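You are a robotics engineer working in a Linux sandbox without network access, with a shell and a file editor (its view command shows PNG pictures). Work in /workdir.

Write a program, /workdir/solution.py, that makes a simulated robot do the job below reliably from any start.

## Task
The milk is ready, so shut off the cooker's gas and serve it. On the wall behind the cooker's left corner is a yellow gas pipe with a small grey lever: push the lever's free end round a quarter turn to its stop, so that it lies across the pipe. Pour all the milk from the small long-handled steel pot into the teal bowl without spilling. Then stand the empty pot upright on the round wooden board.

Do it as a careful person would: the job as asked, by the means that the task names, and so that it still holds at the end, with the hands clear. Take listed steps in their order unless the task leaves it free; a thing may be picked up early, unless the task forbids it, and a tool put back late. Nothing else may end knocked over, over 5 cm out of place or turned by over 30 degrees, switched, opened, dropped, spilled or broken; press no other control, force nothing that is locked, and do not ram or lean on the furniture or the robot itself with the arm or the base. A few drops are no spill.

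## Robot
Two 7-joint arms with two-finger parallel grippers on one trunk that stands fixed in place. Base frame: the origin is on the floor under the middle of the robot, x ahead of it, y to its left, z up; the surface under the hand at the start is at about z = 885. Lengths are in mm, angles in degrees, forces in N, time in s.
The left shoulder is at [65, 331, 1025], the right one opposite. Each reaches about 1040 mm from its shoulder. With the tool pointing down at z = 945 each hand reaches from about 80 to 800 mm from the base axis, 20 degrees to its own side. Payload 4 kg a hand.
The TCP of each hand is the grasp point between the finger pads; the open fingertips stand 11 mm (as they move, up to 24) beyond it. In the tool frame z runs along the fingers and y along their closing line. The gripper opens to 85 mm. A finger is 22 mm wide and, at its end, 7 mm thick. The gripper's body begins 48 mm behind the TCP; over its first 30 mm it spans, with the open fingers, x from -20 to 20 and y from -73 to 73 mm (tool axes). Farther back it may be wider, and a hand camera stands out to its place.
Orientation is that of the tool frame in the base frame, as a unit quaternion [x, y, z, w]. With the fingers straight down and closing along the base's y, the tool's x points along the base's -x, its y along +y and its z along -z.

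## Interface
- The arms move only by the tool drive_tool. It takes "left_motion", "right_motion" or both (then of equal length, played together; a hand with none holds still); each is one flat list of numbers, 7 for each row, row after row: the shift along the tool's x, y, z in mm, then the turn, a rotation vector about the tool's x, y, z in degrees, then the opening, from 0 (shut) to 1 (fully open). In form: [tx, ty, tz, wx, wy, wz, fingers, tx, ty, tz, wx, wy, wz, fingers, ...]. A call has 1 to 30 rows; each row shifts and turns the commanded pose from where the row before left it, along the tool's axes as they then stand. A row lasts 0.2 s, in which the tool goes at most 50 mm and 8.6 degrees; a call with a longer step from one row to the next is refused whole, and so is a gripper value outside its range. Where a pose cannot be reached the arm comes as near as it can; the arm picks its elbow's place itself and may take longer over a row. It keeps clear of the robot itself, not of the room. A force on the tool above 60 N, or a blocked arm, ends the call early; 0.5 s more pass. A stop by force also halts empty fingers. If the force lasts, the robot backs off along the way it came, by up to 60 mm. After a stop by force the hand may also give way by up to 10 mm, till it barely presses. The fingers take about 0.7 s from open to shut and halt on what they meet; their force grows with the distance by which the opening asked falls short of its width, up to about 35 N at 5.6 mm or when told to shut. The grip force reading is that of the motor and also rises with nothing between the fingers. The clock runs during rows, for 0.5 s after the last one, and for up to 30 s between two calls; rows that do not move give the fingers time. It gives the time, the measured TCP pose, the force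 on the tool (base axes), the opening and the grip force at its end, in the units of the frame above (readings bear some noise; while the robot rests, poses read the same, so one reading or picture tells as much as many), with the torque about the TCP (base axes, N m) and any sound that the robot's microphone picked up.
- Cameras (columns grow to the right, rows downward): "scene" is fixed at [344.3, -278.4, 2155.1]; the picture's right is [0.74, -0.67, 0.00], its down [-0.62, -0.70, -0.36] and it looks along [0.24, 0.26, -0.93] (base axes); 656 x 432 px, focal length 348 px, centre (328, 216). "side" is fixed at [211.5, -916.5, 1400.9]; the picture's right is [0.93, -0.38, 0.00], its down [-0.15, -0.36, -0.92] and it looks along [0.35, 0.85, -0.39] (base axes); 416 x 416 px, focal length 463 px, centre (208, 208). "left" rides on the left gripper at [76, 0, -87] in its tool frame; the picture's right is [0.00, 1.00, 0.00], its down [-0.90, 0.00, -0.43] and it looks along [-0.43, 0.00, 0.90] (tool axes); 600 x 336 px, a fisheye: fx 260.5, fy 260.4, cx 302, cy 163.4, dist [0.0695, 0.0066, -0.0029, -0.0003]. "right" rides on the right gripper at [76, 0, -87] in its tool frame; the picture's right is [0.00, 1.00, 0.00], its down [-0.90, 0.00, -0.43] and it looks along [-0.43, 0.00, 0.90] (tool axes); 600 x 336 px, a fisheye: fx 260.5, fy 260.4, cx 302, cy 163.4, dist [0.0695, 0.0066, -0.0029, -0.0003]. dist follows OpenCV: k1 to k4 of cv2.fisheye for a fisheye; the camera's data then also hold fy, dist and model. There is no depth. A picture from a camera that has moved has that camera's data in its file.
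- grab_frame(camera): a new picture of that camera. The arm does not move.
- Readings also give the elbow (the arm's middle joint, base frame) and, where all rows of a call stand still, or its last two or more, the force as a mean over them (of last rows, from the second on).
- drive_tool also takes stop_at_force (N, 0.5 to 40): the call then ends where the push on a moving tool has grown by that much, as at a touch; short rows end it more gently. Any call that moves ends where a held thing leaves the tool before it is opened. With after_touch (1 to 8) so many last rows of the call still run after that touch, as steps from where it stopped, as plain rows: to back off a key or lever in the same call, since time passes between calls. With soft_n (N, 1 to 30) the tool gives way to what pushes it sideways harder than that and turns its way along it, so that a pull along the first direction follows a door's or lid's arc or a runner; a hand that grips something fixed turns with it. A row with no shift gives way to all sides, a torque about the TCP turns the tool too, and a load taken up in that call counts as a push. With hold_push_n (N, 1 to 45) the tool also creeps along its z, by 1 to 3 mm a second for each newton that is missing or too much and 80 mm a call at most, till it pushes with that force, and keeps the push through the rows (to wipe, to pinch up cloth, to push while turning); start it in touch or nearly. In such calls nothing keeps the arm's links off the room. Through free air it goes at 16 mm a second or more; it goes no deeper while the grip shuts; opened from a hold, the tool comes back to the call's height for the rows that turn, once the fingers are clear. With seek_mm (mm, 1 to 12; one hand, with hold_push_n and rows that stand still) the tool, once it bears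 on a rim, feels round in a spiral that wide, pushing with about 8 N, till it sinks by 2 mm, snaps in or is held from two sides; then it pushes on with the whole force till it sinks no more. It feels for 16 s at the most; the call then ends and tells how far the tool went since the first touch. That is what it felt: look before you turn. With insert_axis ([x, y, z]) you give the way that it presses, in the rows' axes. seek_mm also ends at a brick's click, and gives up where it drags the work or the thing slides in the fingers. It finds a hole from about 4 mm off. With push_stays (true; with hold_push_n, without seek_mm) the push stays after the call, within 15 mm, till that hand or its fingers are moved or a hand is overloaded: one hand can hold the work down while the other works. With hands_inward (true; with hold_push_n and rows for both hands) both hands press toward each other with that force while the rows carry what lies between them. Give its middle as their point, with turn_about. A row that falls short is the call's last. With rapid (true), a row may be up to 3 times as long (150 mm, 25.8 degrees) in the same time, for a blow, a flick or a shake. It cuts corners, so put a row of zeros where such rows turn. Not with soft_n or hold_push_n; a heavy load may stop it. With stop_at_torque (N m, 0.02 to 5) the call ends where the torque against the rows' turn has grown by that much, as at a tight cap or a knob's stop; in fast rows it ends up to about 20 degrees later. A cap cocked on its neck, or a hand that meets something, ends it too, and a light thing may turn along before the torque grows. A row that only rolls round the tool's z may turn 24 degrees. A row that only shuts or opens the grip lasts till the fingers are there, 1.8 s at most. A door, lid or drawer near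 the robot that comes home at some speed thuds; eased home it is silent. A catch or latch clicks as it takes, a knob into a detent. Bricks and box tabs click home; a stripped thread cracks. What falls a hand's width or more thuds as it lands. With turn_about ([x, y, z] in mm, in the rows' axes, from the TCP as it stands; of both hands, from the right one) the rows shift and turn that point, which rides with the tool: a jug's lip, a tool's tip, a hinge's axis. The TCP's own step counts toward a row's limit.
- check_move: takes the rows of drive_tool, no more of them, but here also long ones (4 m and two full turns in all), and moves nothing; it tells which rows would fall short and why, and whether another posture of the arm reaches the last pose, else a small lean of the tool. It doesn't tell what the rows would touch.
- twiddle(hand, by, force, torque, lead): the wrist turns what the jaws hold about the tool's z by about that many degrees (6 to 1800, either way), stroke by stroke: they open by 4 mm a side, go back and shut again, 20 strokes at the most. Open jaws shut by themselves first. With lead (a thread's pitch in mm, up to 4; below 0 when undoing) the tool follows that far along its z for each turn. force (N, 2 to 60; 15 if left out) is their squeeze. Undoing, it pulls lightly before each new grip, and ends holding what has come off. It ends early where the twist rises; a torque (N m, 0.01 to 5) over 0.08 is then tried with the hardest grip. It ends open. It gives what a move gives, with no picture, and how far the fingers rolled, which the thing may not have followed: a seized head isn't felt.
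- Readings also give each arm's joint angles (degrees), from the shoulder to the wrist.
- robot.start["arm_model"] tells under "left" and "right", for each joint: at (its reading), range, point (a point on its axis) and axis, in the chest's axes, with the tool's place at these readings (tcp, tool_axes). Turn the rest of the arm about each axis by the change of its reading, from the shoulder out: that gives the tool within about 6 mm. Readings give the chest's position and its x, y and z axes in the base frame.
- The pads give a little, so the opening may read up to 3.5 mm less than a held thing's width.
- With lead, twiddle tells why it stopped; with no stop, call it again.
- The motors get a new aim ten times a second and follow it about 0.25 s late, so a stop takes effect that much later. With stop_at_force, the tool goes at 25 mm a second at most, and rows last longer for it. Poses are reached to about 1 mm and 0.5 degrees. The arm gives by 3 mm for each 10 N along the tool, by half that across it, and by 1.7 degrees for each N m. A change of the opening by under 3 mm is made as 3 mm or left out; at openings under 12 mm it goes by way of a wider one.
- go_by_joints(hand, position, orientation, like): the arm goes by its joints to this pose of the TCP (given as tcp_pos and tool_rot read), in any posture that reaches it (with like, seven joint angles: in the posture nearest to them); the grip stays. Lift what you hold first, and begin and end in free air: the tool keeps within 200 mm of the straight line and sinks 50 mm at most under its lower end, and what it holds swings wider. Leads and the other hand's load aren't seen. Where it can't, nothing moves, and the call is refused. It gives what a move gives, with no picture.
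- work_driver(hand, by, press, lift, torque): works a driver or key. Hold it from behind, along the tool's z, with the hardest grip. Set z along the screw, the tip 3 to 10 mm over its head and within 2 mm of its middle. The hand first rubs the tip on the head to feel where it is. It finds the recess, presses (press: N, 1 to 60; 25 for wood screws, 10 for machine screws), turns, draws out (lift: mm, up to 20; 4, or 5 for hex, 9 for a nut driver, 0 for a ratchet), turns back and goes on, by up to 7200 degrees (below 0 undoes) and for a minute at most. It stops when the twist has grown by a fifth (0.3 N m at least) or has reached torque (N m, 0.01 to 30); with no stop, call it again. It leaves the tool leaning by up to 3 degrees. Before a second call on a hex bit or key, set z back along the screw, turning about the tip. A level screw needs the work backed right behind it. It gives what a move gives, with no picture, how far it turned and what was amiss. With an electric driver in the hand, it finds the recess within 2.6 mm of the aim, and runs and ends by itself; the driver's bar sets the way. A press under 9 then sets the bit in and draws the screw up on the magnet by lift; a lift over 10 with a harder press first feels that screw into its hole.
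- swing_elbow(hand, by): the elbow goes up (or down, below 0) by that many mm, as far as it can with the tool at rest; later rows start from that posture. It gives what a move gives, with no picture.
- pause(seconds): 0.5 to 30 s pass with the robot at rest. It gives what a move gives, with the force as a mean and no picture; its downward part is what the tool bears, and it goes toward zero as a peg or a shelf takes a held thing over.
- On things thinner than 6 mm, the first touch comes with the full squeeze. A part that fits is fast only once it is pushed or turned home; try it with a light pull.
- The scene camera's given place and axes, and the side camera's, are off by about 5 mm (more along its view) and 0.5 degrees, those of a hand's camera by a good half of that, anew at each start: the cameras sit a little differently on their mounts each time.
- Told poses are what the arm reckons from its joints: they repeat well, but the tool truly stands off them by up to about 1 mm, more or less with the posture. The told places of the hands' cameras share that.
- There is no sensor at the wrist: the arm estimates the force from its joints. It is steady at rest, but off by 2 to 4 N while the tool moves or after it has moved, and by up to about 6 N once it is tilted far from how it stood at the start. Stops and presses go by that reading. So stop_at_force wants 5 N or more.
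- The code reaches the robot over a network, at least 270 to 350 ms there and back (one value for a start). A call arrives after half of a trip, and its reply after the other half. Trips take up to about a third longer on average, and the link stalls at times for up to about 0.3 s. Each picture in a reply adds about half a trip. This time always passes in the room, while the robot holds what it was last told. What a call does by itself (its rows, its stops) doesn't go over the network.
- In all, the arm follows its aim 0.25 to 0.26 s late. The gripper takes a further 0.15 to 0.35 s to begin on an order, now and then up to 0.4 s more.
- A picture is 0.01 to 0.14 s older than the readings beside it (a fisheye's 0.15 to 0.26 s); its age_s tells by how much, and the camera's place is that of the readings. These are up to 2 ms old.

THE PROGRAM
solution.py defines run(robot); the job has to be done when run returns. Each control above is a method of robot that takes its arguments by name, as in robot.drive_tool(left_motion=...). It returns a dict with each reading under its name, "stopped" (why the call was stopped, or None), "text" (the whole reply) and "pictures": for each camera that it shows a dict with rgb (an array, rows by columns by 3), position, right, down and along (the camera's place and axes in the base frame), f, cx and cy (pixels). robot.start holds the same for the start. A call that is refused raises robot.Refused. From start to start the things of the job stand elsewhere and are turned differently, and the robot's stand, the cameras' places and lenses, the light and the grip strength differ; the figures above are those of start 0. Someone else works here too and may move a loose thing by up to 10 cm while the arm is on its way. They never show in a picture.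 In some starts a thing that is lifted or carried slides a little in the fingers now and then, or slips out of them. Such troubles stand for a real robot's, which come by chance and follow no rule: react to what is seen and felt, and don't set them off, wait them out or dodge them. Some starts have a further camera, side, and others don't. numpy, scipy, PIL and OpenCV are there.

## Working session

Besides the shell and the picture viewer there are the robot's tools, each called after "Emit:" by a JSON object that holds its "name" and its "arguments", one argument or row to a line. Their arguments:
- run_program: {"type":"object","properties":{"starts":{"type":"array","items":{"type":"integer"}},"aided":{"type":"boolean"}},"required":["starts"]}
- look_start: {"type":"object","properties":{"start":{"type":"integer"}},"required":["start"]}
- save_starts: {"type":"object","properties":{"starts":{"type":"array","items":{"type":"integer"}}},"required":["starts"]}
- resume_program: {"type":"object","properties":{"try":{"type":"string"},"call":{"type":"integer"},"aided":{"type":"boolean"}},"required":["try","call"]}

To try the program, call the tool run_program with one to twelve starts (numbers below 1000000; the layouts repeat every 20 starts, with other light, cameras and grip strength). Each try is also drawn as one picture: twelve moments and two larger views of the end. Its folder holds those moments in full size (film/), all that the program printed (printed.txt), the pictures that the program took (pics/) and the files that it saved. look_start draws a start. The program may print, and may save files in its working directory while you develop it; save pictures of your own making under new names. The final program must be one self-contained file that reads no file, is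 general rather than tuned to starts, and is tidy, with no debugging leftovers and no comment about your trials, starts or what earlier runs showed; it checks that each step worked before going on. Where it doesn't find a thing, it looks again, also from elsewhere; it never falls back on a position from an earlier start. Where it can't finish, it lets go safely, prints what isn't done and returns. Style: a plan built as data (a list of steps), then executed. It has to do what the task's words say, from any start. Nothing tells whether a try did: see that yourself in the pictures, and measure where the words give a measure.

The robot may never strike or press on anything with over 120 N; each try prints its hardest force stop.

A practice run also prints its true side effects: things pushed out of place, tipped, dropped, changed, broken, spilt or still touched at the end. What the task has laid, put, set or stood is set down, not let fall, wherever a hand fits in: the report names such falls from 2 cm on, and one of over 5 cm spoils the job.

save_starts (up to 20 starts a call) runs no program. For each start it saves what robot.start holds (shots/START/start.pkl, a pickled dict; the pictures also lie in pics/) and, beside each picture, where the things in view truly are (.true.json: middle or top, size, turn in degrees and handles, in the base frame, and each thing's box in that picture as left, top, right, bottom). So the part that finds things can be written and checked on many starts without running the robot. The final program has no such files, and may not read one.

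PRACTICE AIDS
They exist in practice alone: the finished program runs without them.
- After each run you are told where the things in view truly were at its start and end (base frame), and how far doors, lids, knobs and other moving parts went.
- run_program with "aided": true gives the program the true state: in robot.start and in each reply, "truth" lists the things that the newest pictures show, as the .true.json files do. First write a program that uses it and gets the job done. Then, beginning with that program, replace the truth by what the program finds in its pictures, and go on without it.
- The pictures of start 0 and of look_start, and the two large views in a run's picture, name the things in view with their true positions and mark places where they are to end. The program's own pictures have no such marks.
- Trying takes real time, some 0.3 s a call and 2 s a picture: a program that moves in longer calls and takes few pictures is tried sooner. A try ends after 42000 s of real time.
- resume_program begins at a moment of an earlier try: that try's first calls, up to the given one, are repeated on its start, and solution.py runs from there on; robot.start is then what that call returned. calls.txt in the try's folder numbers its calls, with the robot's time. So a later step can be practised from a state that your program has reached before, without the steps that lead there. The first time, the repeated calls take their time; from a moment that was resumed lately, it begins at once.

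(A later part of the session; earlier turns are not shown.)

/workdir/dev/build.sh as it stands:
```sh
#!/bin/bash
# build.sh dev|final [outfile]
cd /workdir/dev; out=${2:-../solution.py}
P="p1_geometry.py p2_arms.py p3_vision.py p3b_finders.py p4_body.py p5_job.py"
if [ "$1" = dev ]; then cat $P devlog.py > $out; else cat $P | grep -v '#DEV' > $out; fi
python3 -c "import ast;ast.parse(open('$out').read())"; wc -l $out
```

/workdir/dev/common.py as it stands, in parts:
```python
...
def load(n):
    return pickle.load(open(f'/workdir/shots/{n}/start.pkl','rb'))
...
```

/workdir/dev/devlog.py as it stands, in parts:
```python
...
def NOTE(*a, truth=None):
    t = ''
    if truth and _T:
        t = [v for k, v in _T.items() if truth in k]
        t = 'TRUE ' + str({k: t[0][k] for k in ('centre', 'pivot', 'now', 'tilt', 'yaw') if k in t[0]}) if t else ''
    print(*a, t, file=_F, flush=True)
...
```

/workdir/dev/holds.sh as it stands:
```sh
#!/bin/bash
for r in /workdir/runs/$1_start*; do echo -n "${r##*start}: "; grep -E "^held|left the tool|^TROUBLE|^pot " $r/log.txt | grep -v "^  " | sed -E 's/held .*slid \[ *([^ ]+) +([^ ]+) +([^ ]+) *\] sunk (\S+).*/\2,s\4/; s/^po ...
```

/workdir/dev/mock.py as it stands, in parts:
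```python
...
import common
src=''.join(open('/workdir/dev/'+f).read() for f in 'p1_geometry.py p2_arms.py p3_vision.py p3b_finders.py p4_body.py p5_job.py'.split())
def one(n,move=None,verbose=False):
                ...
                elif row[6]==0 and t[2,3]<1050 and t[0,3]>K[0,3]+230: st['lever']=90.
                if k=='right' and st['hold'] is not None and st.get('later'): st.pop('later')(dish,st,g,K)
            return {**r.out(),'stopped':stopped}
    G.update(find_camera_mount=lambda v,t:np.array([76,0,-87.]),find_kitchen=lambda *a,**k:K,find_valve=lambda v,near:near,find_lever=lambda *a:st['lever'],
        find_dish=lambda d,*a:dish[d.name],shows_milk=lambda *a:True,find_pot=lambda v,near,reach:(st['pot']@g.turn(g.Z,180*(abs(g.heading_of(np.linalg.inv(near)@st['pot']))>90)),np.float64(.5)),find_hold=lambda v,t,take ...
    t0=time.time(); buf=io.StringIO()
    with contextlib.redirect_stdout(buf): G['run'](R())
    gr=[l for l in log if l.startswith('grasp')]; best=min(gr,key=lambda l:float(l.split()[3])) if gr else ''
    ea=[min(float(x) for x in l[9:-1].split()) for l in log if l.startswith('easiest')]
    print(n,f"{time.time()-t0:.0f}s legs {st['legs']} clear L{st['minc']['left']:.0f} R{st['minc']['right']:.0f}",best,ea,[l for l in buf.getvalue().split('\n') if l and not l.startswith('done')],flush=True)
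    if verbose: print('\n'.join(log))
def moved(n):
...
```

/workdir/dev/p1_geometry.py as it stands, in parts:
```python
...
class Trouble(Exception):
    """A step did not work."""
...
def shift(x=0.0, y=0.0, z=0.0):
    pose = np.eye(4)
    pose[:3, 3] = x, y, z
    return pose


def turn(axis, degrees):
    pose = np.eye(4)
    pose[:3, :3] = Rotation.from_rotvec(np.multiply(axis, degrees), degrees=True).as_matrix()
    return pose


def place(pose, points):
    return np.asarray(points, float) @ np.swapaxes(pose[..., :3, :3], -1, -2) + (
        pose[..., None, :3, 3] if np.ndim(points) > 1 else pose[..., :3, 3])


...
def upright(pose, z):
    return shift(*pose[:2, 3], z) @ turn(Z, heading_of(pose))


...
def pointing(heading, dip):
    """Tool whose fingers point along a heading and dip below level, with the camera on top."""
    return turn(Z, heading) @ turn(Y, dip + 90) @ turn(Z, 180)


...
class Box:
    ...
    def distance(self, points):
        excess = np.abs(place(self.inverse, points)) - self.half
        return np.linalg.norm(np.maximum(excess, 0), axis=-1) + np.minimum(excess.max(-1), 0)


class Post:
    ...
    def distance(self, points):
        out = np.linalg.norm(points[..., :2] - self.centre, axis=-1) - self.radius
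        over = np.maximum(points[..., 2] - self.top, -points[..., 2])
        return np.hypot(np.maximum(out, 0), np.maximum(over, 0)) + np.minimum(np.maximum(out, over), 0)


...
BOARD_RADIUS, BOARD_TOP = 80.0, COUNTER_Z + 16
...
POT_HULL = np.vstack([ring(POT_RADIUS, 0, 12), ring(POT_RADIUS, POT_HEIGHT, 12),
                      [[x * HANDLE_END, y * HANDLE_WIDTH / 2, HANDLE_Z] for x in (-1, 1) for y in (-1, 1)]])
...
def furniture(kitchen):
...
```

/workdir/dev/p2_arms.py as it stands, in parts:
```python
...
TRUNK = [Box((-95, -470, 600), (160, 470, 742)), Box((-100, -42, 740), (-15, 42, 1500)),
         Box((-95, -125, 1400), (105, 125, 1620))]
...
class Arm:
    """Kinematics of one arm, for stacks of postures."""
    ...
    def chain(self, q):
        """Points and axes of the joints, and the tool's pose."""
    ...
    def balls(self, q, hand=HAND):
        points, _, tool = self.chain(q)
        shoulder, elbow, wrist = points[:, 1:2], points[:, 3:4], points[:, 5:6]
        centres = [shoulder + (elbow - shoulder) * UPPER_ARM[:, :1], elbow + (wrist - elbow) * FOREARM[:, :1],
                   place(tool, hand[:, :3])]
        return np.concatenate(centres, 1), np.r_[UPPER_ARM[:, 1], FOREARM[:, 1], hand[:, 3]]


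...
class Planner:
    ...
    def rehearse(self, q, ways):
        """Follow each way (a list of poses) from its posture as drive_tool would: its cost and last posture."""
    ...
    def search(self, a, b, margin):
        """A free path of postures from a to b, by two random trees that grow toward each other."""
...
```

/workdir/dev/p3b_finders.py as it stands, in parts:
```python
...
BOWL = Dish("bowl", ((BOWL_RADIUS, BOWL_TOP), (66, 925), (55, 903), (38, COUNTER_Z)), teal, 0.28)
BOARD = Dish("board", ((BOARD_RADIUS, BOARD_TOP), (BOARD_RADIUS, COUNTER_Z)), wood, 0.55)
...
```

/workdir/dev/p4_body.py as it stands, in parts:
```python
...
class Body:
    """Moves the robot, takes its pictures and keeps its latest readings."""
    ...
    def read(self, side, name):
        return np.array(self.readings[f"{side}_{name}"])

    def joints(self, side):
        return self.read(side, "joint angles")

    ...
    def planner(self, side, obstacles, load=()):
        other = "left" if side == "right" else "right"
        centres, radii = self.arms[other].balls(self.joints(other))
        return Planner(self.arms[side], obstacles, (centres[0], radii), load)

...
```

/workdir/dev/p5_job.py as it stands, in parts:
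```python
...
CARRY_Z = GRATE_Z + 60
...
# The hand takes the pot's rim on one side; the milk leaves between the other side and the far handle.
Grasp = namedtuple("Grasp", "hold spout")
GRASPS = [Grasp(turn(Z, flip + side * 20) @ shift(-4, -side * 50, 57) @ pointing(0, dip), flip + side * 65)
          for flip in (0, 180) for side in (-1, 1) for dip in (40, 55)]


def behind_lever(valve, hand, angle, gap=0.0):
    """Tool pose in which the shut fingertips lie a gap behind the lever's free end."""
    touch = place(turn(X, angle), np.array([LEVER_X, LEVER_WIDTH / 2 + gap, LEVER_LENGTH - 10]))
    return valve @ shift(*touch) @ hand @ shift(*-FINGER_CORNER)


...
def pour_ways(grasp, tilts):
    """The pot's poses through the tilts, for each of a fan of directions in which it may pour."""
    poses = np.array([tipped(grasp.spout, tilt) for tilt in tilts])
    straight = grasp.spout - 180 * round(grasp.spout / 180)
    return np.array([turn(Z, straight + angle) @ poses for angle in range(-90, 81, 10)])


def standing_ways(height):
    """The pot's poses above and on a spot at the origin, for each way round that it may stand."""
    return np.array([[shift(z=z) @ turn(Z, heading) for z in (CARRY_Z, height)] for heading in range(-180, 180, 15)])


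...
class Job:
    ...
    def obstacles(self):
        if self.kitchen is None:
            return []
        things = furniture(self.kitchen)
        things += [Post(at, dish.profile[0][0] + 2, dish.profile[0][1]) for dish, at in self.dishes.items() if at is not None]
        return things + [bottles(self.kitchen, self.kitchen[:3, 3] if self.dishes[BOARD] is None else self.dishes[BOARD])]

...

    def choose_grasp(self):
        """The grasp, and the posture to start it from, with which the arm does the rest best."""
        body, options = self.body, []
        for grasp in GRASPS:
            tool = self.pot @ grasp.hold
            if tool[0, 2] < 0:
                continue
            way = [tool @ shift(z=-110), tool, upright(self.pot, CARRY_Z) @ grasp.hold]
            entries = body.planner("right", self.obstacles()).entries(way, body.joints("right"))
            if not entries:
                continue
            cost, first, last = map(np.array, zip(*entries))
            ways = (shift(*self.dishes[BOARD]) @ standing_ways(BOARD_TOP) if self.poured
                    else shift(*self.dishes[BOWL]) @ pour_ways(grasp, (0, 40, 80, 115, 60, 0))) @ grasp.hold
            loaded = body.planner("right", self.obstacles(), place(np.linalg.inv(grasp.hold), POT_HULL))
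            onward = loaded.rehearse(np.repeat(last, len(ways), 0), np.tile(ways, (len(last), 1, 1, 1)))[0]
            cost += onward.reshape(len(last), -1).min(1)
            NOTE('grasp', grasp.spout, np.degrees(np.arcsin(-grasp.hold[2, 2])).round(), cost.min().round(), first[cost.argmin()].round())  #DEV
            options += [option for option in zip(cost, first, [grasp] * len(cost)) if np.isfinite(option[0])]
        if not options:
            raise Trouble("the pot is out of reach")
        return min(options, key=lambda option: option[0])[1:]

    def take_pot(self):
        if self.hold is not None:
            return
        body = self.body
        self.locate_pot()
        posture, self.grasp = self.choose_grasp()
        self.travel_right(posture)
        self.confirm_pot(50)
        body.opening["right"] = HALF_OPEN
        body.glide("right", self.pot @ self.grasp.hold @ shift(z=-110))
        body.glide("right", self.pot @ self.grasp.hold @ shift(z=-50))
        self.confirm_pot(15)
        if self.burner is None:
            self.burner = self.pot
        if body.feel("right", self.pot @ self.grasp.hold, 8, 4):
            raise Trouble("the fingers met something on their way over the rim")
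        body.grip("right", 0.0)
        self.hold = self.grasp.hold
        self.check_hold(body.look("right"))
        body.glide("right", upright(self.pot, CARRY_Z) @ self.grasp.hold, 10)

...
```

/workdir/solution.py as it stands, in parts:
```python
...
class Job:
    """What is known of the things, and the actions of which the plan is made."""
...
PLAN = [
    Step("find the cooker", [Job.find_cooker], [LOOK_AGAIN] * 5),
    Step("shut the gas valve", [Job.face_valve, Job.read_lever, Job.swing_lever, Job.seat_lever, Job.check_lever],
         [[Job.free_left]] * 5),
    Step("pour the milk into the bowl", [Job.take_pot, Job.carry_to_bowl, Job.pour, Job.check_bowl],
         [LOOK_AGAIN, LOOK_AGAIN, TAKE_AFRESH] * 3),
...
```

```bash
cd /workdir/dev; python3 - <<'E'
s=open('p5_job.py').read()
def rep(a,b,new):
    global s
    i=s.index(a); j=s.index(b,i); s=s[:i]+new+s[j:]
rep("Grasp = namedtuple","def behind_lever",'''Grasp = namedtuple("Grasp", "hold spout")
USUAL_GRASPS, STEEP_GRASPS = (
    [Grasp(turn(Z, flip + side * 20) @ shift(-4, -side * 50, 57) @ pointing(0, dip), flip + side * 65)
     for flip in (0, 180) for side in (-1, 1) for dip in dips] for dips in ((40, 55), (68, 82)))


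''')
rep("    def choose_grasp(self):","    def take_pot",'''    def grasp_options(self, grasps):
        """For the grasps with which the arm can do the rest: the cost, the posture to start from and the grasp."""
        body, options = self.body, []
        for grasp in grasps:
            tool = self.pot @ grasp.hold
            way = [tool @ shift(z=-110), tool, upright(self.pot, CARRY_Z) @ grasp.hold]
            points_back = tool[0, 2] < -0.3
            entries = [] if points_back else body.planner("right", self.obstacles()).entries(way, body.joints("right"))
            if not entries:
                continue
            cost, first, last = map(np.array, zip(*entries))
            ways = (shift(*self.dishes[BOARD]) @ standing_ways(BOARD_TOP) if self.poured
                    else shift(*self.dishes[BOWL]) @ pour_ways(grasp, (0, 40, 80, 115, 60, 0))) @ grasp.hold
            loaded = body.planner("right", self.obstacles(), place(np.linalg.inv(grasp.hold), POT_HULL))
            onward = loaded.rehearse(np.repeat(last, len(ways), 0), np.tile(ways, (len(last), 1, 1, 1)))[0]
            cost += onward.reshape(len(last), -1).min(1)
            NOTE('grasp', grasp.spout, np.degrees(np.arcsin(-grasp.hold[2, 2])).round(), cost.min().round(), first[cost.argmin()].round())  #DEV
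            options += [option for option in zip(cost, first, [grasp] * len(cost)) if np.isfinite(option[0])]
        return options

    def choose_grasp(self):
        options = self.grasp_options(USUAL_GRASPS) or self.grasp_options(STEEP_GRASPS)
        if not options:
            raise Trouble("the pot is out of reach")
        return min(options, key=lambda option: option[0])[1:]

''')
open('p5_job.py','w').write(s)
s=open('mock.py').read()
s=s.replace("ea=[min(float(x) for x in l[9:-1].split()) for l in log if l.startswith('easiest')]","ea=[min(float(x) for x in l[9:-1].split()) for l in log if l.startswith('easiest')]; best=best[:22]")
s=s.replace("[l for l in buf.getvalue().split('\\n') if l and not l.startswith('done')]","'|'.join(l.replace('  trouble: the ','')[:34] for l in buf.getvalue().split('\\n') if l and not l.startswith('done'))")
open('mock.py','w').write(s)
E
WHAT=bowl python3 mock.py '[17,1]' m; WHAT=slip python3 mock.py '[2,11]' m;  SEED=100 WHAT=slip timeout 500 python3 mock.py 'range(20)' m | cut -c1-220
```

```text
1 25s legs 27 clear L27 R51 grasp -65 55.0 1626.0  [inf, 25.0, inf, 1226.0, 1382.0, 1231.0] 1 moved bowl [ 36. -67.   0.]|right arm has no free way on from |right arm has no free way on from 
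17 83s legs 36 clear L27 R57 grasp 65 55.0 1971.0 [ [inf, 16.0, inf, 1219.0] 17 moved bowl [ 37. -55.   0.]|right arm has no free way on from |right arm has no free way on from |pot is out of reach|pot is out of reach|pot is out of reach|pot is out of reach|pot is out of reach|pot is out of reach|pot is out of reach|not done: pour the milk into the b
2 20s legs 31 clear L27 R49 grasp -65 55.0 1651.0  [1361.0, 1267.0, 1248.0] 2 slip [ -21. -477.  890.] 0 -76.0|right arm was stopped: left
11 20s legs 38 clear L27 R54 grasp -65 55.0 1652.0  [1349.0, 1578.0, 1318.0] 11 slip [ 134. -118.  901.] 23 -43|right arm was stopped: left
0 20s legs 28 clear L27 R40 grasp -65 55.0 1365.0  [1390.0, 1247.0, 1215.0] 0 slip [  45. -416.  906.] 0 12.0|right arm was stopped: left
1 22s legs 27 clear L27 R50 grasp -65 55.0 1626.0  [1354.0, 1131.0, 1350.0] 1 slip [  32. -167.  901.] 23 30.0|right arm was stopped: left
2 25s legs 33 clear L27 R28 grasp -65 55.0 1651.0  [1361.0, 1560.0, 1322.0] 2 slip [  50. -281.  890.] 0 7.0|right arm was stopped: left
3 23s legs 29 clear L27 R58 grasp -65 40.0 1524.0  [1385.0, 1215.0, 1335.0] 3 slip [-119. -239.  913.] 3 -27.0|right arm was stopped: left
4 22s legs 17 clear L27 R29 grasp 65 55.0 1757.0 [ [1465.0, 1432.0, 1246.0] 4 slip [ -28. -353.  890.] 0 3.0|right arm was stopped: left
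5 26s legs 28 clear L27 R61 grasp -65 40.0 1565.0  [1409.0, 1211.0, 1319.0] 5 slip [  96. -125.  912.] 5 37.0|right arm was stopped: left
7 20s legs 30 clear L27 R41 grasp -65 55.0 1695.0  [1378.0, 1307.0] 7 slip [  87. -136.  914.] 2 -8.0|right arm was stopped: left
6 27s legs 31 clear L27 R44 grasp -65 55.0 1594.0  [1318.0, 1289.0, 1359.0] 6 slip [ -57. -303.  890.] 0 -41.0|right arm was stopped: left
8 24s legs 28 clear L27 R58 grasp -65 55.0 1586.0  [1307.0, 1257.0] 8 slip [ 116. -105.  914.] 2 -2.0|right arm was stopped: left
9 26s legs 24 clear L27 R52 grasp 65 40.0 1540.0 [ [1237.0, 1284.0, 1270.0] 9 slip [ -11. -321.  890.] 0 -45.0|right arm was stopped: left
10 27s legs 36 clear L27 R58 grasp -65 55.0 1678.0  [1391.0, 1302.0, 1281.0] 10 slip [-100. -292.  890.] 0 -71.|right arm was stopped: left
11 23s legs 30 clear L27 R58 grasp -65 55.0 1652.0  [1349.0, 1353.0, 1276.0] 11 slip [ -21. -286.  890.] 0 -6.0|right arm was stopped: left
12 23s legs 27 clear L27 R51 grasp -65 40.0 1470.0  [1350.0, 1191.0, 1366.0] 12 slip [ 119. -149.  908.] 12 32.|right arm was stopped: left
13 25s legs 24 clear L27 R-0 grasp -65 55.0 1680.0  [1410.0, 2751.0, 1373.0] 13 slip [  72. -163.  900.] 25 -2.|right arm was stopped: left
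14 19s legs 28 clear L27 R-2 grasp -65 55.0 1707.0  [1432.0, 2608.0, 1417.0] 14 slip [ 114. -151.  905.] 16 -7.|right arm was stopped: left
15 19s legs 32 clear L27 R58 grasp -65 55.0 1615.0  [1340.0, 1290.0, 1267.0] 15 slip [-141. -331.  890.] 0 -16.|right arm was stopped: left
16 26s legs 32 clear L20 R56 grasp -65 55.0 1492.0  [1206.0, 1230.0, 1290.0] 16 slip [  90. -142.  906.] 15 -23|right arm was stopped: left
17 26s legs 25 clear L27 R48 grasp -65 55.0 1957.0  [1686.0, 1450.0, 1286.0] 17 slip [ 128. -157.  910.] 8 20.0|right arm was stopped: left
18 27s legs 25 clear L27 R49 grasp -65 40.0 1460.0  [1330.0, 1124.0, 1428.0] 18 slip [  39. -211.  914.] 1 7.0|right arm was stopped: left
19 28s legs 25 clear L27 R49 grasp -65 40.0 1466.0  [1325.0, 1098.0, 1360.0] 19 slip [  42. -235.  915.] 1 -6.0|right arm was stopped: left
```

```bash
cd /workdir/dev; cat exp.sh; cat e8.py | head -40
```

```text
#!/bin/bash
# exp.sh 'python settings'
cd /workdir/dev; ./build.sh final >/dev/null; cat e8.py >> ../solution.py; printf 'OPT={}\n%s\n' "$1" >> ../solution.py


def NOTE(*a, **k): pass
LOG = NOTE
find_camera_mount = lambda v, t: np.array([76, 0, -87.])
def run(robot):
    import pickle
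    class S(dict):
        def __missing__(s, k): return robot.grab_frame(camera=k)['pictures'][k]
    body = Body.__new__(Body); body.robot, body.readings = robot, robot.start
    body.opening = dict(left=1., right=0.); body.mounts = dict(right=np.array([76, 0, -87.])); body.scene_correction = np.eye(4)
    D = []
    def look(cam):
        v = body.look(cam); D.append(dict(rgb=v.rgb.astype(np.uint8), view={k: getattr(v, k) for k in ('position', 'axes', 'focus', 'centre', 'bend')})); return v
    grasp = GRASPS[GI]; hold = find_hold(look('right'), body.tool('right'), grasp.hold)
    pot = body.tool('right') @ np.linalg.inv(hold)
    ways = pour_ways(np.array([*BOWL_AT, 0]), grasp, POUR_TILTS)
    way = ways[np.argmin([np.linalg.norm(twist_between(pot, w[0])) for w in ways])]
    body.glide('right', shift(z=12) @ way[0] @ hold, 6, 2)
    body.glide('right', way[0] @ hold, 6, 2)
    t = body.readings['time_s']; body.drive('right', way[1:] @ hold, **OPT); print('pour took', body.readings['time_s'] - t, body.readings['stopped'], body.read('right', 'contact_force'))
    look('right'); body.call('pause', seconds=2)
    body.glide('right', shift(z=8) @ way[-1] @ hold)
    body.drive('right', shift(z=8) @ way[-2::-1] @ hold, **OPT)
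    body.glide('right', shift(0, 0, 60) @ way[0] @ hold, 15, 3); body.drive('right', [blend(body.tool('right'), shift(190, 130, 80) @ way[0] @ hold, k / 16) for k in range(1, 17)])
    look('scene'); look('right')
    pickle.dump(D, open('looks.pkl', 'wb'))
```

Emit:
{"name": "save_starts", "arguments": {
  "starts": [52]
}}

```text
shots/52: start.pkl, pics/000_scene.true.json, pics/000_right.true.json, pics/000_left.true.json, pics/000_side.true.json
```

```bash
cd /workdir/dev; grep -E "^kitchen|^bowl|^board" ../runs/026_start52/log.txt | head -3; cat > resume.sh <<'E'
#!/bin/bash
# resume.sh START 'python lines that set up job' FIRST_STEP
cd /workdir/dev; ./build.sh dev >/dev/null
python3 - "$1" "$2" "$3" >> ../solution.py <<'P'
import sys,pickle,numpy as np,textwrap
G={}; exec(''.join(open(f).read() for f in 'p1_geometry.py p2_arms.py p3_vision.py p3b_finders.py p4_body.py'.split()),G); G['NOTE']=lambda *a:None
s=pickle.load(open(f'/workdir/shots/{sys.argv[1]}/start.pkl','rb'))
b=G['Body'](type('R',(),{'start':s}))
keep={k:s[k] for k in ('arm_model','chest position','chest axes','right_joint angles')}
print(f'''
_S={keep!r}
def _binit(self, robot):
    self.robot, self.readings = robot, robot.start
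    self.arms = {{side: Arm(_S, side) for side in ("left", "right")}}
    self.opening = dict(left=1., right=1.); self.scene_correction = np.eye(4)
    self.mounts = {{k: np.array(v) for k, v in { {k:v.tolist() for k,v in b.mounts.items()} }.items()}}
Body.__init__ = _binit
_jinit = Job.__init__
def _j(job, robot):
    _jinit(job, robot)
{textwrap.indent(sys.argv[2],'    ')}
Job.__init__ = _j
PLAN[:] = PLAN[{sys.argv[3]}:-1]
''')
P
E
chmod +x resume.sh
```

```text
kitchen [569.9  39.3   0. ] -0.3 True 
bowl [ 336.3 -342.     0. ] 
board [ 531.5 -378.4    0. ] 
```

```bash
cd /workdir/dev; ./resume.sh 52 'job.kitchen = shift(569.9, 39.3) @ turn(Z, -0.3); job.dishes = {BOWL: np.array([333., -342, 0]), BOARD: np.array([526., -379, 0])}
job.grasp = USUAL_GRASPS[1]; job.hold = job.grasp.hold; job.burner = job.pot = shift(684.5, -91, 915); job.body.opening["right"] = 0.0
for action in LOOK_AGAIN: attempt(job, [action])' 2; tail -20 ../solution.py | cut -c1-200
```

```text
    try: job.body.travel('right', np.array(job.body.robot.start['right_joint angles']), job.obstacles() + [Post(job.pot[:3, 3], 90, 990)]); job.body.call('pause', seconds=15)
    except Trouble as t: print('epilogue', t)
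PLAN.append(Step('epilogue', [_away], [[]]))

_S={'arm_model': {'left': {'at': [59.08, -28.1, 78.27, 65.27, -148.81, -116.9, 33.08], 'range': [[-175.0, 175.0], [-126.0, 126.0], [-175.0, 175.0], [2.0, 145.0], [-175.0, 175.0], [-117.0, 117.0], [-17
def _binit(self, robot):
    self.robot, self.readings = robot, robot.start
    self.arms = {side: Arm(_S, side) for side in ("left", "right")}
    self.opening = dict(left=1., right=1.); self.scene_correction = np.eye(4)
    self.mounts = {k: np.array(v) for k, v in {'left': [77.0786868244164, 1.7832133495157905, -86.05433286075208], 'right': [77.01628205297783, 2.5156421878796635, -85.60094375117569]}.items()}
Body.__init__ = _binit
_jinit = Job.__init__
def _j(job, robot):
    _jinit(job, robot)
    job.kitchen = shift(569.9, 39.3) @ turn(Z, -0.3); job.dishes = {BOWL: np.array([333., -342, 0]), BOARD: np.array([526., -379, 0])}
    job.grasp = USUAL_GRASPS[1]; job.hold = job.grasp.hold; job.burner = job.pot = shift(684.5, -91, 915); job.body.opening["right"] = 0.0
    for action in LOOK_AGAIN: attempt(job, [action])
Job.__init__ = _j
PLAN[:] = PLAN[2:-1]
```

Emit:
{"name": "resume_program", "arguments": {
  "try": "026_start52",
  "call": 62
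}}

```text
start 52: the program ran to its end; ended at 259 s after 54 calls; force stops 0; side effects: spilled 17 ml or g; something was spilt; picture: runs/029_start52/film.png
truly, at the start (base frame, mm): cooker gas valve middle [828.0, 460.0, 1035.0], turned to 90.0 degrees (shut 0.0, open 90.0); small pot middle [685.0, -90.0, 948.0], turned 0.0 degrees; bowl middle [336.0, -338.0, 922.0], turned -92.0 degrees; round serving board middle [529.0, -371.0, 898.0], turned -16.0 degrees; french door lever middle [220.0, 526.0, 930.0], turned to -0.0 degrees (shut 0.0, open 40.0); kettle lid middle [457.0, 193.0, 1022.0], turned 80.0 degrees; stove kettle middle [455.0, 180.0, 1002.0], turned 80.0 degrees; ignition button middle [296.0, -80.0, 815.0], slid to -0.0 (shut 0.0, open 4.0); front right burner knob middle [290.0, -150.0, 815.0], turned to 0.0 degrees (shut 0.0, open 160.0); right french door middle [494.0, 555.0, 972.0], turned to 96.0 degrees (shut 0.0, open 100.0); back right burner knob middle [290.0, 15.0, 815.0], turned to 0.0 degrees (shut 0.0, open 160.0)
truly, at the end (base frame, mm): cooker gas valve middle [828.0, 445.0, 1020.0], turned to -0.0 degrees (shut 0.0, open 90.0); small pot middle [531.0, -371.0, 939.0], turned -1.0 degrees; bowl middle [336.0, -338.0, 922.0], turned -92.0 degrees; round serving board middle [529.0, -371.0, 898.0], turned -16.0 degrees; oil bottle middle [685.0, -440.0, 1005.0], turned -90.0 degrees; vinegar bottle middle [685.0, -510.0, 1000.0], turned -80.0 degrees; right french door middle [494.0, 555.0, 972.0], turned to 96.0 degrees (shut 0.0, open 100.0); fig jam jar middle [705.0, -595.0, 947.0], turned -90.0 degrees; kettle lid middle [457.0, 193.0, 1022.0], turned 80.0 degrees; front right burner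 knob middle [290.0, -150.0, 815.0], turned to 0.0 degrees (shut 0.0, open 160.0); stove kettle middle [455.0, 180.0, 1002.0], turned 80.0 degrees; pudding box middle [580.0, -675.0, 945.0], turned -80.0 degrees; small basket middle [555.0, -685.0, 933.0], turned -90.0 degrees; hand cream tube middle [530.0, -695.0, 965.0], turned -90.0 degrees; ignition button middle [296.0, -80.0, 815.0], slid to -0.0 (shut 0.0, open 4.0); detergent pump middle [444.0, -722.0, 1220.0], slid to -0.0 (shut 0.0, open 12.0)
truly, parts that move: cooker gas valve turns from 0 (shut) to 90 (open) degrees: 90 at the start, -0 to 90 on the way, -0 at the end; french door lever turns from 0 (shut) to 40 (open) degrees: -0 at the start, -0 to -0 on the way, -0 at the end; ignition button slides from 0 (shut) to 4 (open) mm: -0 at the start, -0 to -0 on the way, -0 at the end; front right burner knob turns from 0 (shut) to 160 (open) degrees: 0 at the start, 0 to 0 on the way, 0 at the end; right french door turns from 0 (shut) to 100 (open) degrees: 96 at the start, 96 to 96 on the way, 96 at the end; back right burner knob turns from 0 (shut) to 160 (open) degrees: 0 at the start, 0 to 0 on the way, 0 at the end; back left burner knob turns from 0 (shut) to 160 (open) degrees: 0 at the start, 0 to 0 on the way, 0 at the end; detergent pump slides from 0 (shut) to 12 (open) mm: -0 at the start, -0 to -0 on the way, -0 at the end
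done: pour the milk into the bowl
done: stand the pot on the board
```

```bash
cd /workdir/dev; ./build.sh final; ls ../runs | tail -9; grep -v "SCORE\|leg c\|^grasp\|look " ../runs/029_start52/log.txt | cut -c1-190 | head -50
```

```text
1150 ../solution.py
026_start58
026_start59
027_start52
027_start53
027_start60
027_start61
027_start62
027_start63
029_start52
>> free_right 
  137 r drive3 p[ 624.  -98. 1039.] q[ 36  32  -2  72  34  66 -80] dp[0.  0.1 0. ] F[ 1.6  0.2 -1.5] w37.9 
  139 r drive8 p[ 573.  -68. 1132.] q[ 41  28  -3  63  33  82 -78] dp[-0.7 -0.   0.5] F[ 0.3 -0.7 -2.6] w37.9 
  142 r drive3 p[ 573.  -68. 1132.] q[ 41  28  -3  63  33  81 -78] dp[ 0.4 -0.2 -0.4] F[ 0.3 -0.8 -2.7] w85.2 
>> look_elsewhere 
  152 r drive3 p[ 433. -310. 1130.] q[ 33 -14  20 110  14  55 -18] dp[-0.1  0.   0.1] F[ 1.3  0.5 -1.9] w85.2 
>> take_pot 
bowl [ 338.5 -336.6    0. ] 
board [ 529.9 -370.2    0. ] 
pot [ 610.5 -128.1  906.8] 50.0 0.28 tilt 21.0 
pot close [ 612.  -127.7  906.8] 50.0 0.46 tilt 21.0 
  189 r drive2 p[ 536. -171. 1052.] q[-28  12 -30 113 -53  36  62] dp[-0.1 -0.   0.2] F[-0.1  1.4 -2.3] w38.9 
  190 r drive5 p[ 563. -136. 1010.] q[-22  20 -32 112 -56  26  65] dp[-0.1  1.6 -0.2] F[-0.5  0.8 -3. ] w38.9 
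pot close [ 612.5 -127.7  906.8] 51.0 0.37 tilt 21.0 
  196 r drive13 p[ 587. -110.  976.] q[-18  28 -34 111 -58  18  68] dp[-0.  -0.1  0.4] F[-0.3  2.1 -1.8] w38.9 
  198 r drive3 p[ 587. -110.  976.] q[-18  28 -34 111 -58  18  68] dp[-0.1 -0.6 -0.1] F[-1.4 -1.2 -0.9] w6.5 
held [ 616.5 -133.6  931.8] tilt 23.0 slid [-1.1 -4.8  1.8] sunk 8.0 
  201 r drive8 p[ 584.  -87. 1032.] q[ 25  17   4 100 -14  29  20] dp[ 0.4 -0.1 -0.4] F[-0.8  1.3 -4.8] w6.0 
>> carry_to_bowl 
held [ 619.3 -122.   998.6] tilt 10.0 slid [-2.3 -9.7  2.3] sunk 9.0 
bowl [ 340.8 -350.     0. ] 
board [ 527.5 -376.5    0. ] 
easiest [  inf   inf   inf   inf 1593. 1483. 1493. 1622. 2439.   inf   inf   inf   inf   inf   inf   inf   inf   inf] 
  208 r drive17 p[ 489. -181. 1037.] q[ 59   7  28 110  25  45 -62] dp[-0.1  0.6  0.8] F[ 1.   1.2 -5.2] w6.0 
  212 r drive17 p[ 393. -277. 1040.] q[  61    5   31  109   24   70 -101] dp[-0.4  0.  -0.6] F[ 1.1 -0.4 -4.8] w5.2 
held [ 353.6 -305.4 1006.4] tilt 2.0 slid [ 0.7 -9.3  1.1] sunk 11.0 
bowl [ 339.  -339.2    0. ] 
board [ 532.3 -370.2    0. ] 
>> pour 
  216 r drive4 p[ 388. -265. 1031.] q[  62    4   30  112   26   68 -104] dp[ 0.1 -0.1 -0.1] F[ 0.6  0.  -5.2] w5.2 
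  221 r drive20 p[ 362. -362. 1050.] q[  66 -100   83  133   12   39  -65] dp[-0.5 -0.2 -0.8] F[ 0.4  3.  -4.3] w5.2 
held [ 346.  -308.2 1027.2] tilt 110.0 slid [  0.7 -11.9   1.3] sunk 12.0 
  226 r drive2 p[ 364. -364. 1058.] q[  67 -101   82  131   11   41  -64] dp[-0.5 -1.2 -1.2] F[ 0.6  2.3 -4.5] w5.2 the right upper arm leant on something, up to 39 N hardest press of base, 
  230 r drive20 p[ 390. -263. 1042.] q[  67    2   37  110   23   68 -100] dp[-0.2  2.4  2.7] F[-0.4 -0.2 -3.6] w4.8 the right upper arm leant on something, up to 39 N hardest press of base,
>> check_bowl 
held [ 353.2 -290.6 1004.2] tilt 1.0 slid [  1.2 -13.   -0.1] sunk 13.0 
bowl [ 338.4 -338.5    0. ] 
board [ 531.9 -371.7    0. ] 
>> take_pot 
>> carry_to_board 
held [ 352.9 -291.  1004.4] tilt 1.0 slid [  1.7 -13.5  -0.3] sunk 13.0 
bowl [ 338.1 -338.6    0. ] 
board [ 530.8 -371.8    0. ] 
easiest [  inf   inf   inf   inf   inf   inf 2740. 2010. 1570. 1397. 1319. 1242. 1213. 1218. 1243. 1276. 1325. 1366. 1387. 1364. 1333. 1387.   inf   inf] 
  239 r drive15 p[ 541. -326. 1045.] q[ 39  12  42 100  -3  50 -17] dp[ 0.5  0.  -0.1] F[-0.4 -0.5 -3.4] w4.8 hardest press of base, trunk or arm so far: 39 N 
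held [ 531.8 -371.7 1006.1] tilt 2.0 slid [  2.3 -15.2  -0.8] sunk 15.0 
bowl None 
board [ 530.5 -371.9    0. ] 
>> set_down 
  242 r drive5 p[ 540. -327. 1007.] q[ 36  15  40 104  -7  46 -13] dp[-0.6 -0.7 -0.2] F[ 0.9  1.9 -2.3] w4.8 hardest press of base, trunk or arm so far: 39 N 
```

View /workdir/runs/029_start52/film.png

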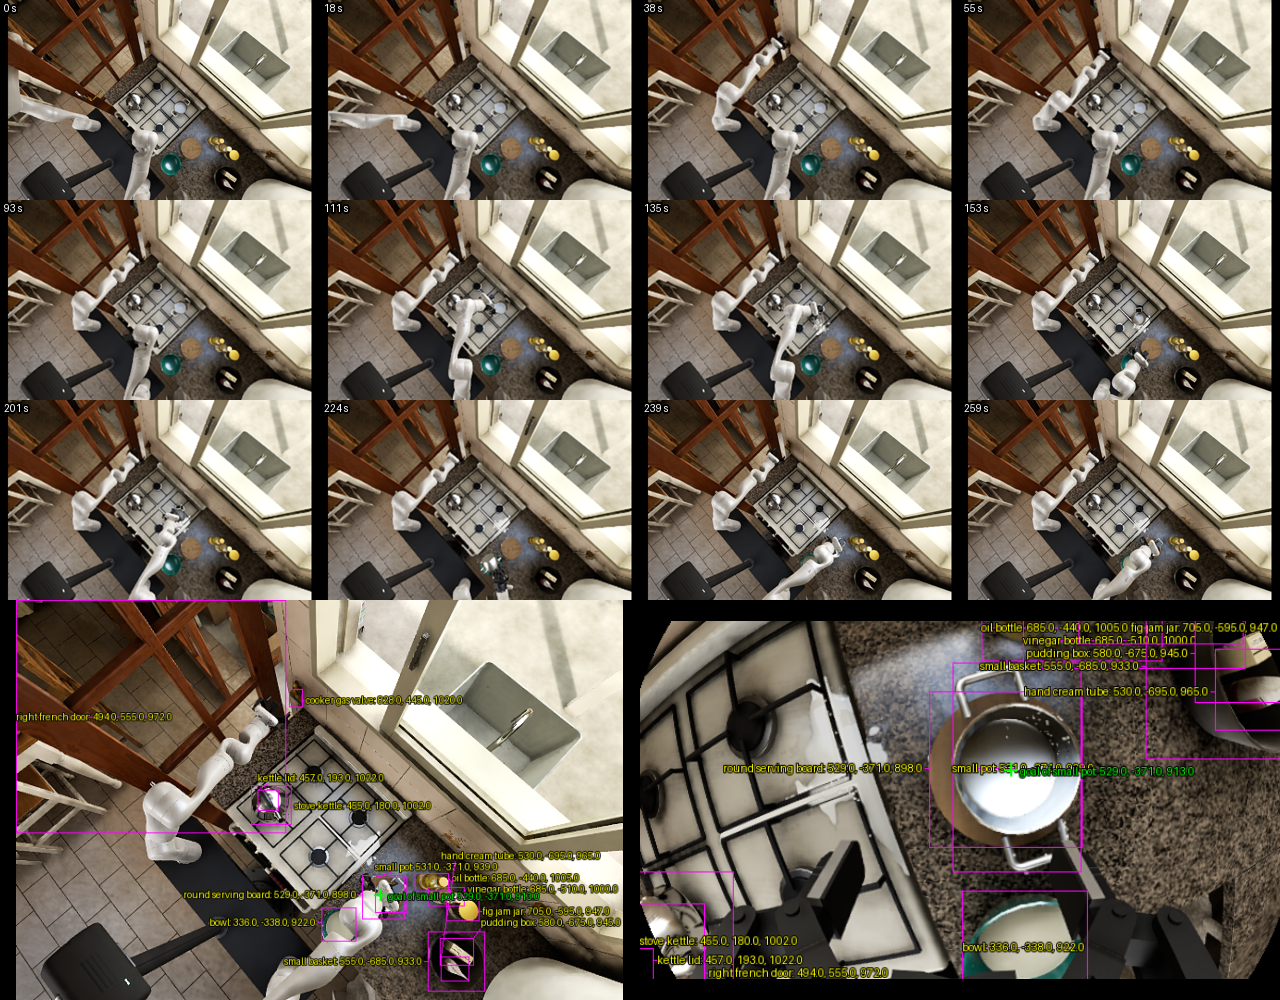

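```bash
cd /workdir; grep -l "leant\|hardest press" runs/*/log.txt runs/*/printed.txt 2>/dev/null; grep -h "leant" runs/*/log.txt | cut -c1-330; cat > dev/t_lean.py <<'E'
from common import *
exec(''.join(open('/workdir/dev/'+f).read() for f in 'p1_geometry.py p2_arms.py'.split()))
import re,glob
np.set_printoptions(suppress=True,precision=0,linewidth=200)
s=load(0); arm=Arm(s,'right'); L=Arm(s,'left')
rows=[]
for f in sorted(glob.glob('/workdir/runs/02[3-9]_*/log.txt')+glob.glob('/workdir/runs/03*/log.txt')):
    t=open(f).read(); m=re.search(r'kitchen \[([^\]]*)\]',t); K=shift(*np.array(m[1].split(),float)) if m else shift(570,45)
    if '>> pour' not in t: continue
    part=t.split('>> pour')[1].split('>>')[0]
    Q=np.array([q.split() for q in re.findall(r' r drive\d+ p\[[^\]]*\] q\[([^\]]*)\]',part)],float)
    q=Q[-2]; c,r=arm.balls(q); c=c[0]; things=furniture(K)+TRUNK
    G=np.array([b.distance(c)-r for b in things])[:,:11]; i,j=np.unravel_index(G.argmin(),G.shape)
    pts=arm.chain(q)[0][0]
    print(f.split('/')[-2],q.astype(int),'elbow',pts[3],'wrist',pts[5],'least gap',G.min().round(),'thing',i,'ball',j,'LEANT' if 'leant' in part else '')
E
cd dev; python3 t_lean.py
```

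```text
runs/029_start52/log.txt
runs/002_start0/printed.txt
runs/003_start7/printed.txt
  226 r drive2 p[ 364. -364. 1058.] q[  67 -101   82  131   11   41  -64] dp[-0.5 -1.2 -1.2] F[ 0.6  2.3 -4.5] w5.2 the right upper arm leant on something, up to 39 N hardest press of base, trunk or arm so far: 39 N 
  230 r drive20 p[ 390. -263. 1042.] q[  67    2   37  110   23   68 -100] dp[-0.2  2.4  2.7] F[-0.4 -0.2 -3.6] w4.8 the right upper arm leant on something, up to 39 N hardest press of base, trunk or arm so far: 39 N 
023_start40 [-63  33   4 133 -73  94  28] elbow [ 159. -537. 1377.] wrist [ 185. -609. 1073.] least gap 141.0 thing 1 ball 10 
023_start41 [ 64 -77  92 131 -16  36 -37] elbow [-109. -702. 1126.] wrist [ 193. -626. 1077.] least gap 144.0 thing 1 ball 10 
023_start44 [-70  34  14 131 -76  99  26] elbow [ 136. -554. 1373.] wrist [ 114. -644. 1072.] least gap 151.0 thing 1 ball 10 
023_start46 [-67  41  -6 114 -67  96  17] elbow [ 163. -586. 1343.] wrist [ 247. -692. 1059.] least gap 127.0 thing 1 ball 10 
023_start47 [ 54 -76  92 138 -23  33 -28] elbow [-170. -666. 1133.] wrist [ 134. -607. 1075.] least gap 146.0 thing 1 ball 10 
023_start51 [-104   83  -93  135 -107    0   52] elbow [ -53. -732. 1082.] wrist [ 216. -569. 1073.] least gap 132.0 thing 1 ball 10 
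023_start56 [-88  89 -96  69   6  72 -55] elbow [  62. -751. 1038.] wrist [ 357. -853. 1078.] least gap 138.0 thing 1 ball 10 
023_start57 [-65  36  -6 127 -83  87  24] elbow [ 159. -556. 1366.] wrist [ 227. -624. 1066.] least gap 140.0 thing 1 ball 10 
025_start42 [-110   94 -102  122 -128  -18   74] elbow [ -96. -720. 1002.] wrist [ 203. -657. 1075.] least gap 161.0 thing 1 ball 10 
025_start43 [ 92 -66 107 109 -23  68 -27] elbow [  87. -711. 1201.] wrist [ 371. -641. 1086.] least gap 66.0 thing 6 ball 10 
025_start45 [ 77 -73 100 126 -26  45 -23] elbow [ -18. -723. 1154.] wrist [ 265. -618. 1064.] least gap 123.0 thing 1 ball 10 
025_start48 [-85  48 -39 109 -59  74   4] elbow [  80. -639. 1309.] wrist [ 278. -698. 1072.] least gap 147.0 thing 1 ball 10 
025_start50 [ 63 -82  93 126 -12  45 -38] elbow [-118. -706. 1090.] wrist [ 191. -659. 1057.] least gap 126.0 thing 1 ball 10 
026_start49 [37 59 54 75 32 82 30] elbow [ 355. -118. 1237.] wrist [ 632. -212. 1121.] least gap 146.0 thing 2 ball 10 
026_start53 [ 60 -88  97 133 -12  52 -28] elbow [-139. -700. 1046.] wrist [ 166. -630. 1017.] least gap 80.0 thing 1 ball 10 
026_start54 [ 76 -74  98 130 -24  44 -28] elbow [ -25. -724. 1147.] wrist [ 252. -601. 1065.] least gap 116.0 thing 1 ball 10 
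026_start55 [-84  34 -21 140 -81  77  31] elbow [  78. -563. 1375.] wrist [ 159. -575. 1071.] least gap 187.0 thing 1 ball 10 
026_start58 [ 49 -76  93 130 -16  45 -35] elbow [-198. -645. 1133.] wrist [ 112. -656. 1078.] least gap 159.0 thing 1 ball 10 
026_start59 [ 56 -72  96 126 -17  53 -33] elbow [-153. -667. 1161.] wrist [ 152. -668. 1085.] least gap 147.0 thing 1 ball 10 
027_start52 [ 67 -65 107 135 -38  47  -8] elbow [ -76. -684. 1208.] wrist [ 191. -605. 1061.] least gap 130.0 thing 1 ball 10 
027_start53 [ 60 -82  88 135  -8  48 -46] elbow [-138. -696. 1090.] wrist [ 165. -615. 1073.] least gap 132.0 thing 1 ball 10 
027_start60 [-68  32  -6 130 -72  88  21] elbow [ 138. -538. 1382.] wrist [ 203. -615. 1084.] least gap 147.0 thing 1 ball 10 
027_start61 [ 64 -78  91 131 -14  36 -40] elbow [-109. -704. 1118.] wrist [ 193. -626. 1078.] least gap 145.0 thing 1 ball 10 
027_start62 [-113   61  -81  134 -120   19   52] elbow [ -93. -662. 1234.] wrist [ 183. -587. 1103.] least gap 195.0 thing 1 ball 10 
027_start63 [-63  38 -10 125 -64  92  24] elbow [ 172. -563. 1357.] wrist [ 258. -618. 1060.] least gap 122.0 thing 1 ball 10 
029_start52 [  67 -101   82  131   11   41  -64] elbow [ -92. -716.  951.] wrist [ 200. -628. 1029.] least gap 98.0 thing 1 ball 10 LEANT
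```

```bash
cd /workdir; ls runs/029_start52/film; python3 - <<'E'
import cv2,numpy as np,glob
a=cv2.imread(glob.glob('/workdir/runs/029_start52/film/09_*')[0]); print(a.shape)
b=cv2.imread('/workdir/shots/52/pics/000_side.png'); c=cv2.imread('/workdir/shots/52/pics/000_scene.png')
h=660
r=lambda im:cv2.resize(im,(int(im.shape[1]*h/im.shape[0]),h),interpolation=cv2.INTER_CUBIC)
cv2.imwrite('/workdir/out/o.png',np.hstack([r(a),r(b)]))
E
```

```text
00_0s.png
01_18s.png
02_38s.png
03_55s.png
04_93s.png
05_111s.png
06_135s.png
07_153s.png
08_201s.png
09_224s.png
10_239s.png
11_259s.png
(400, 640, 3)
```

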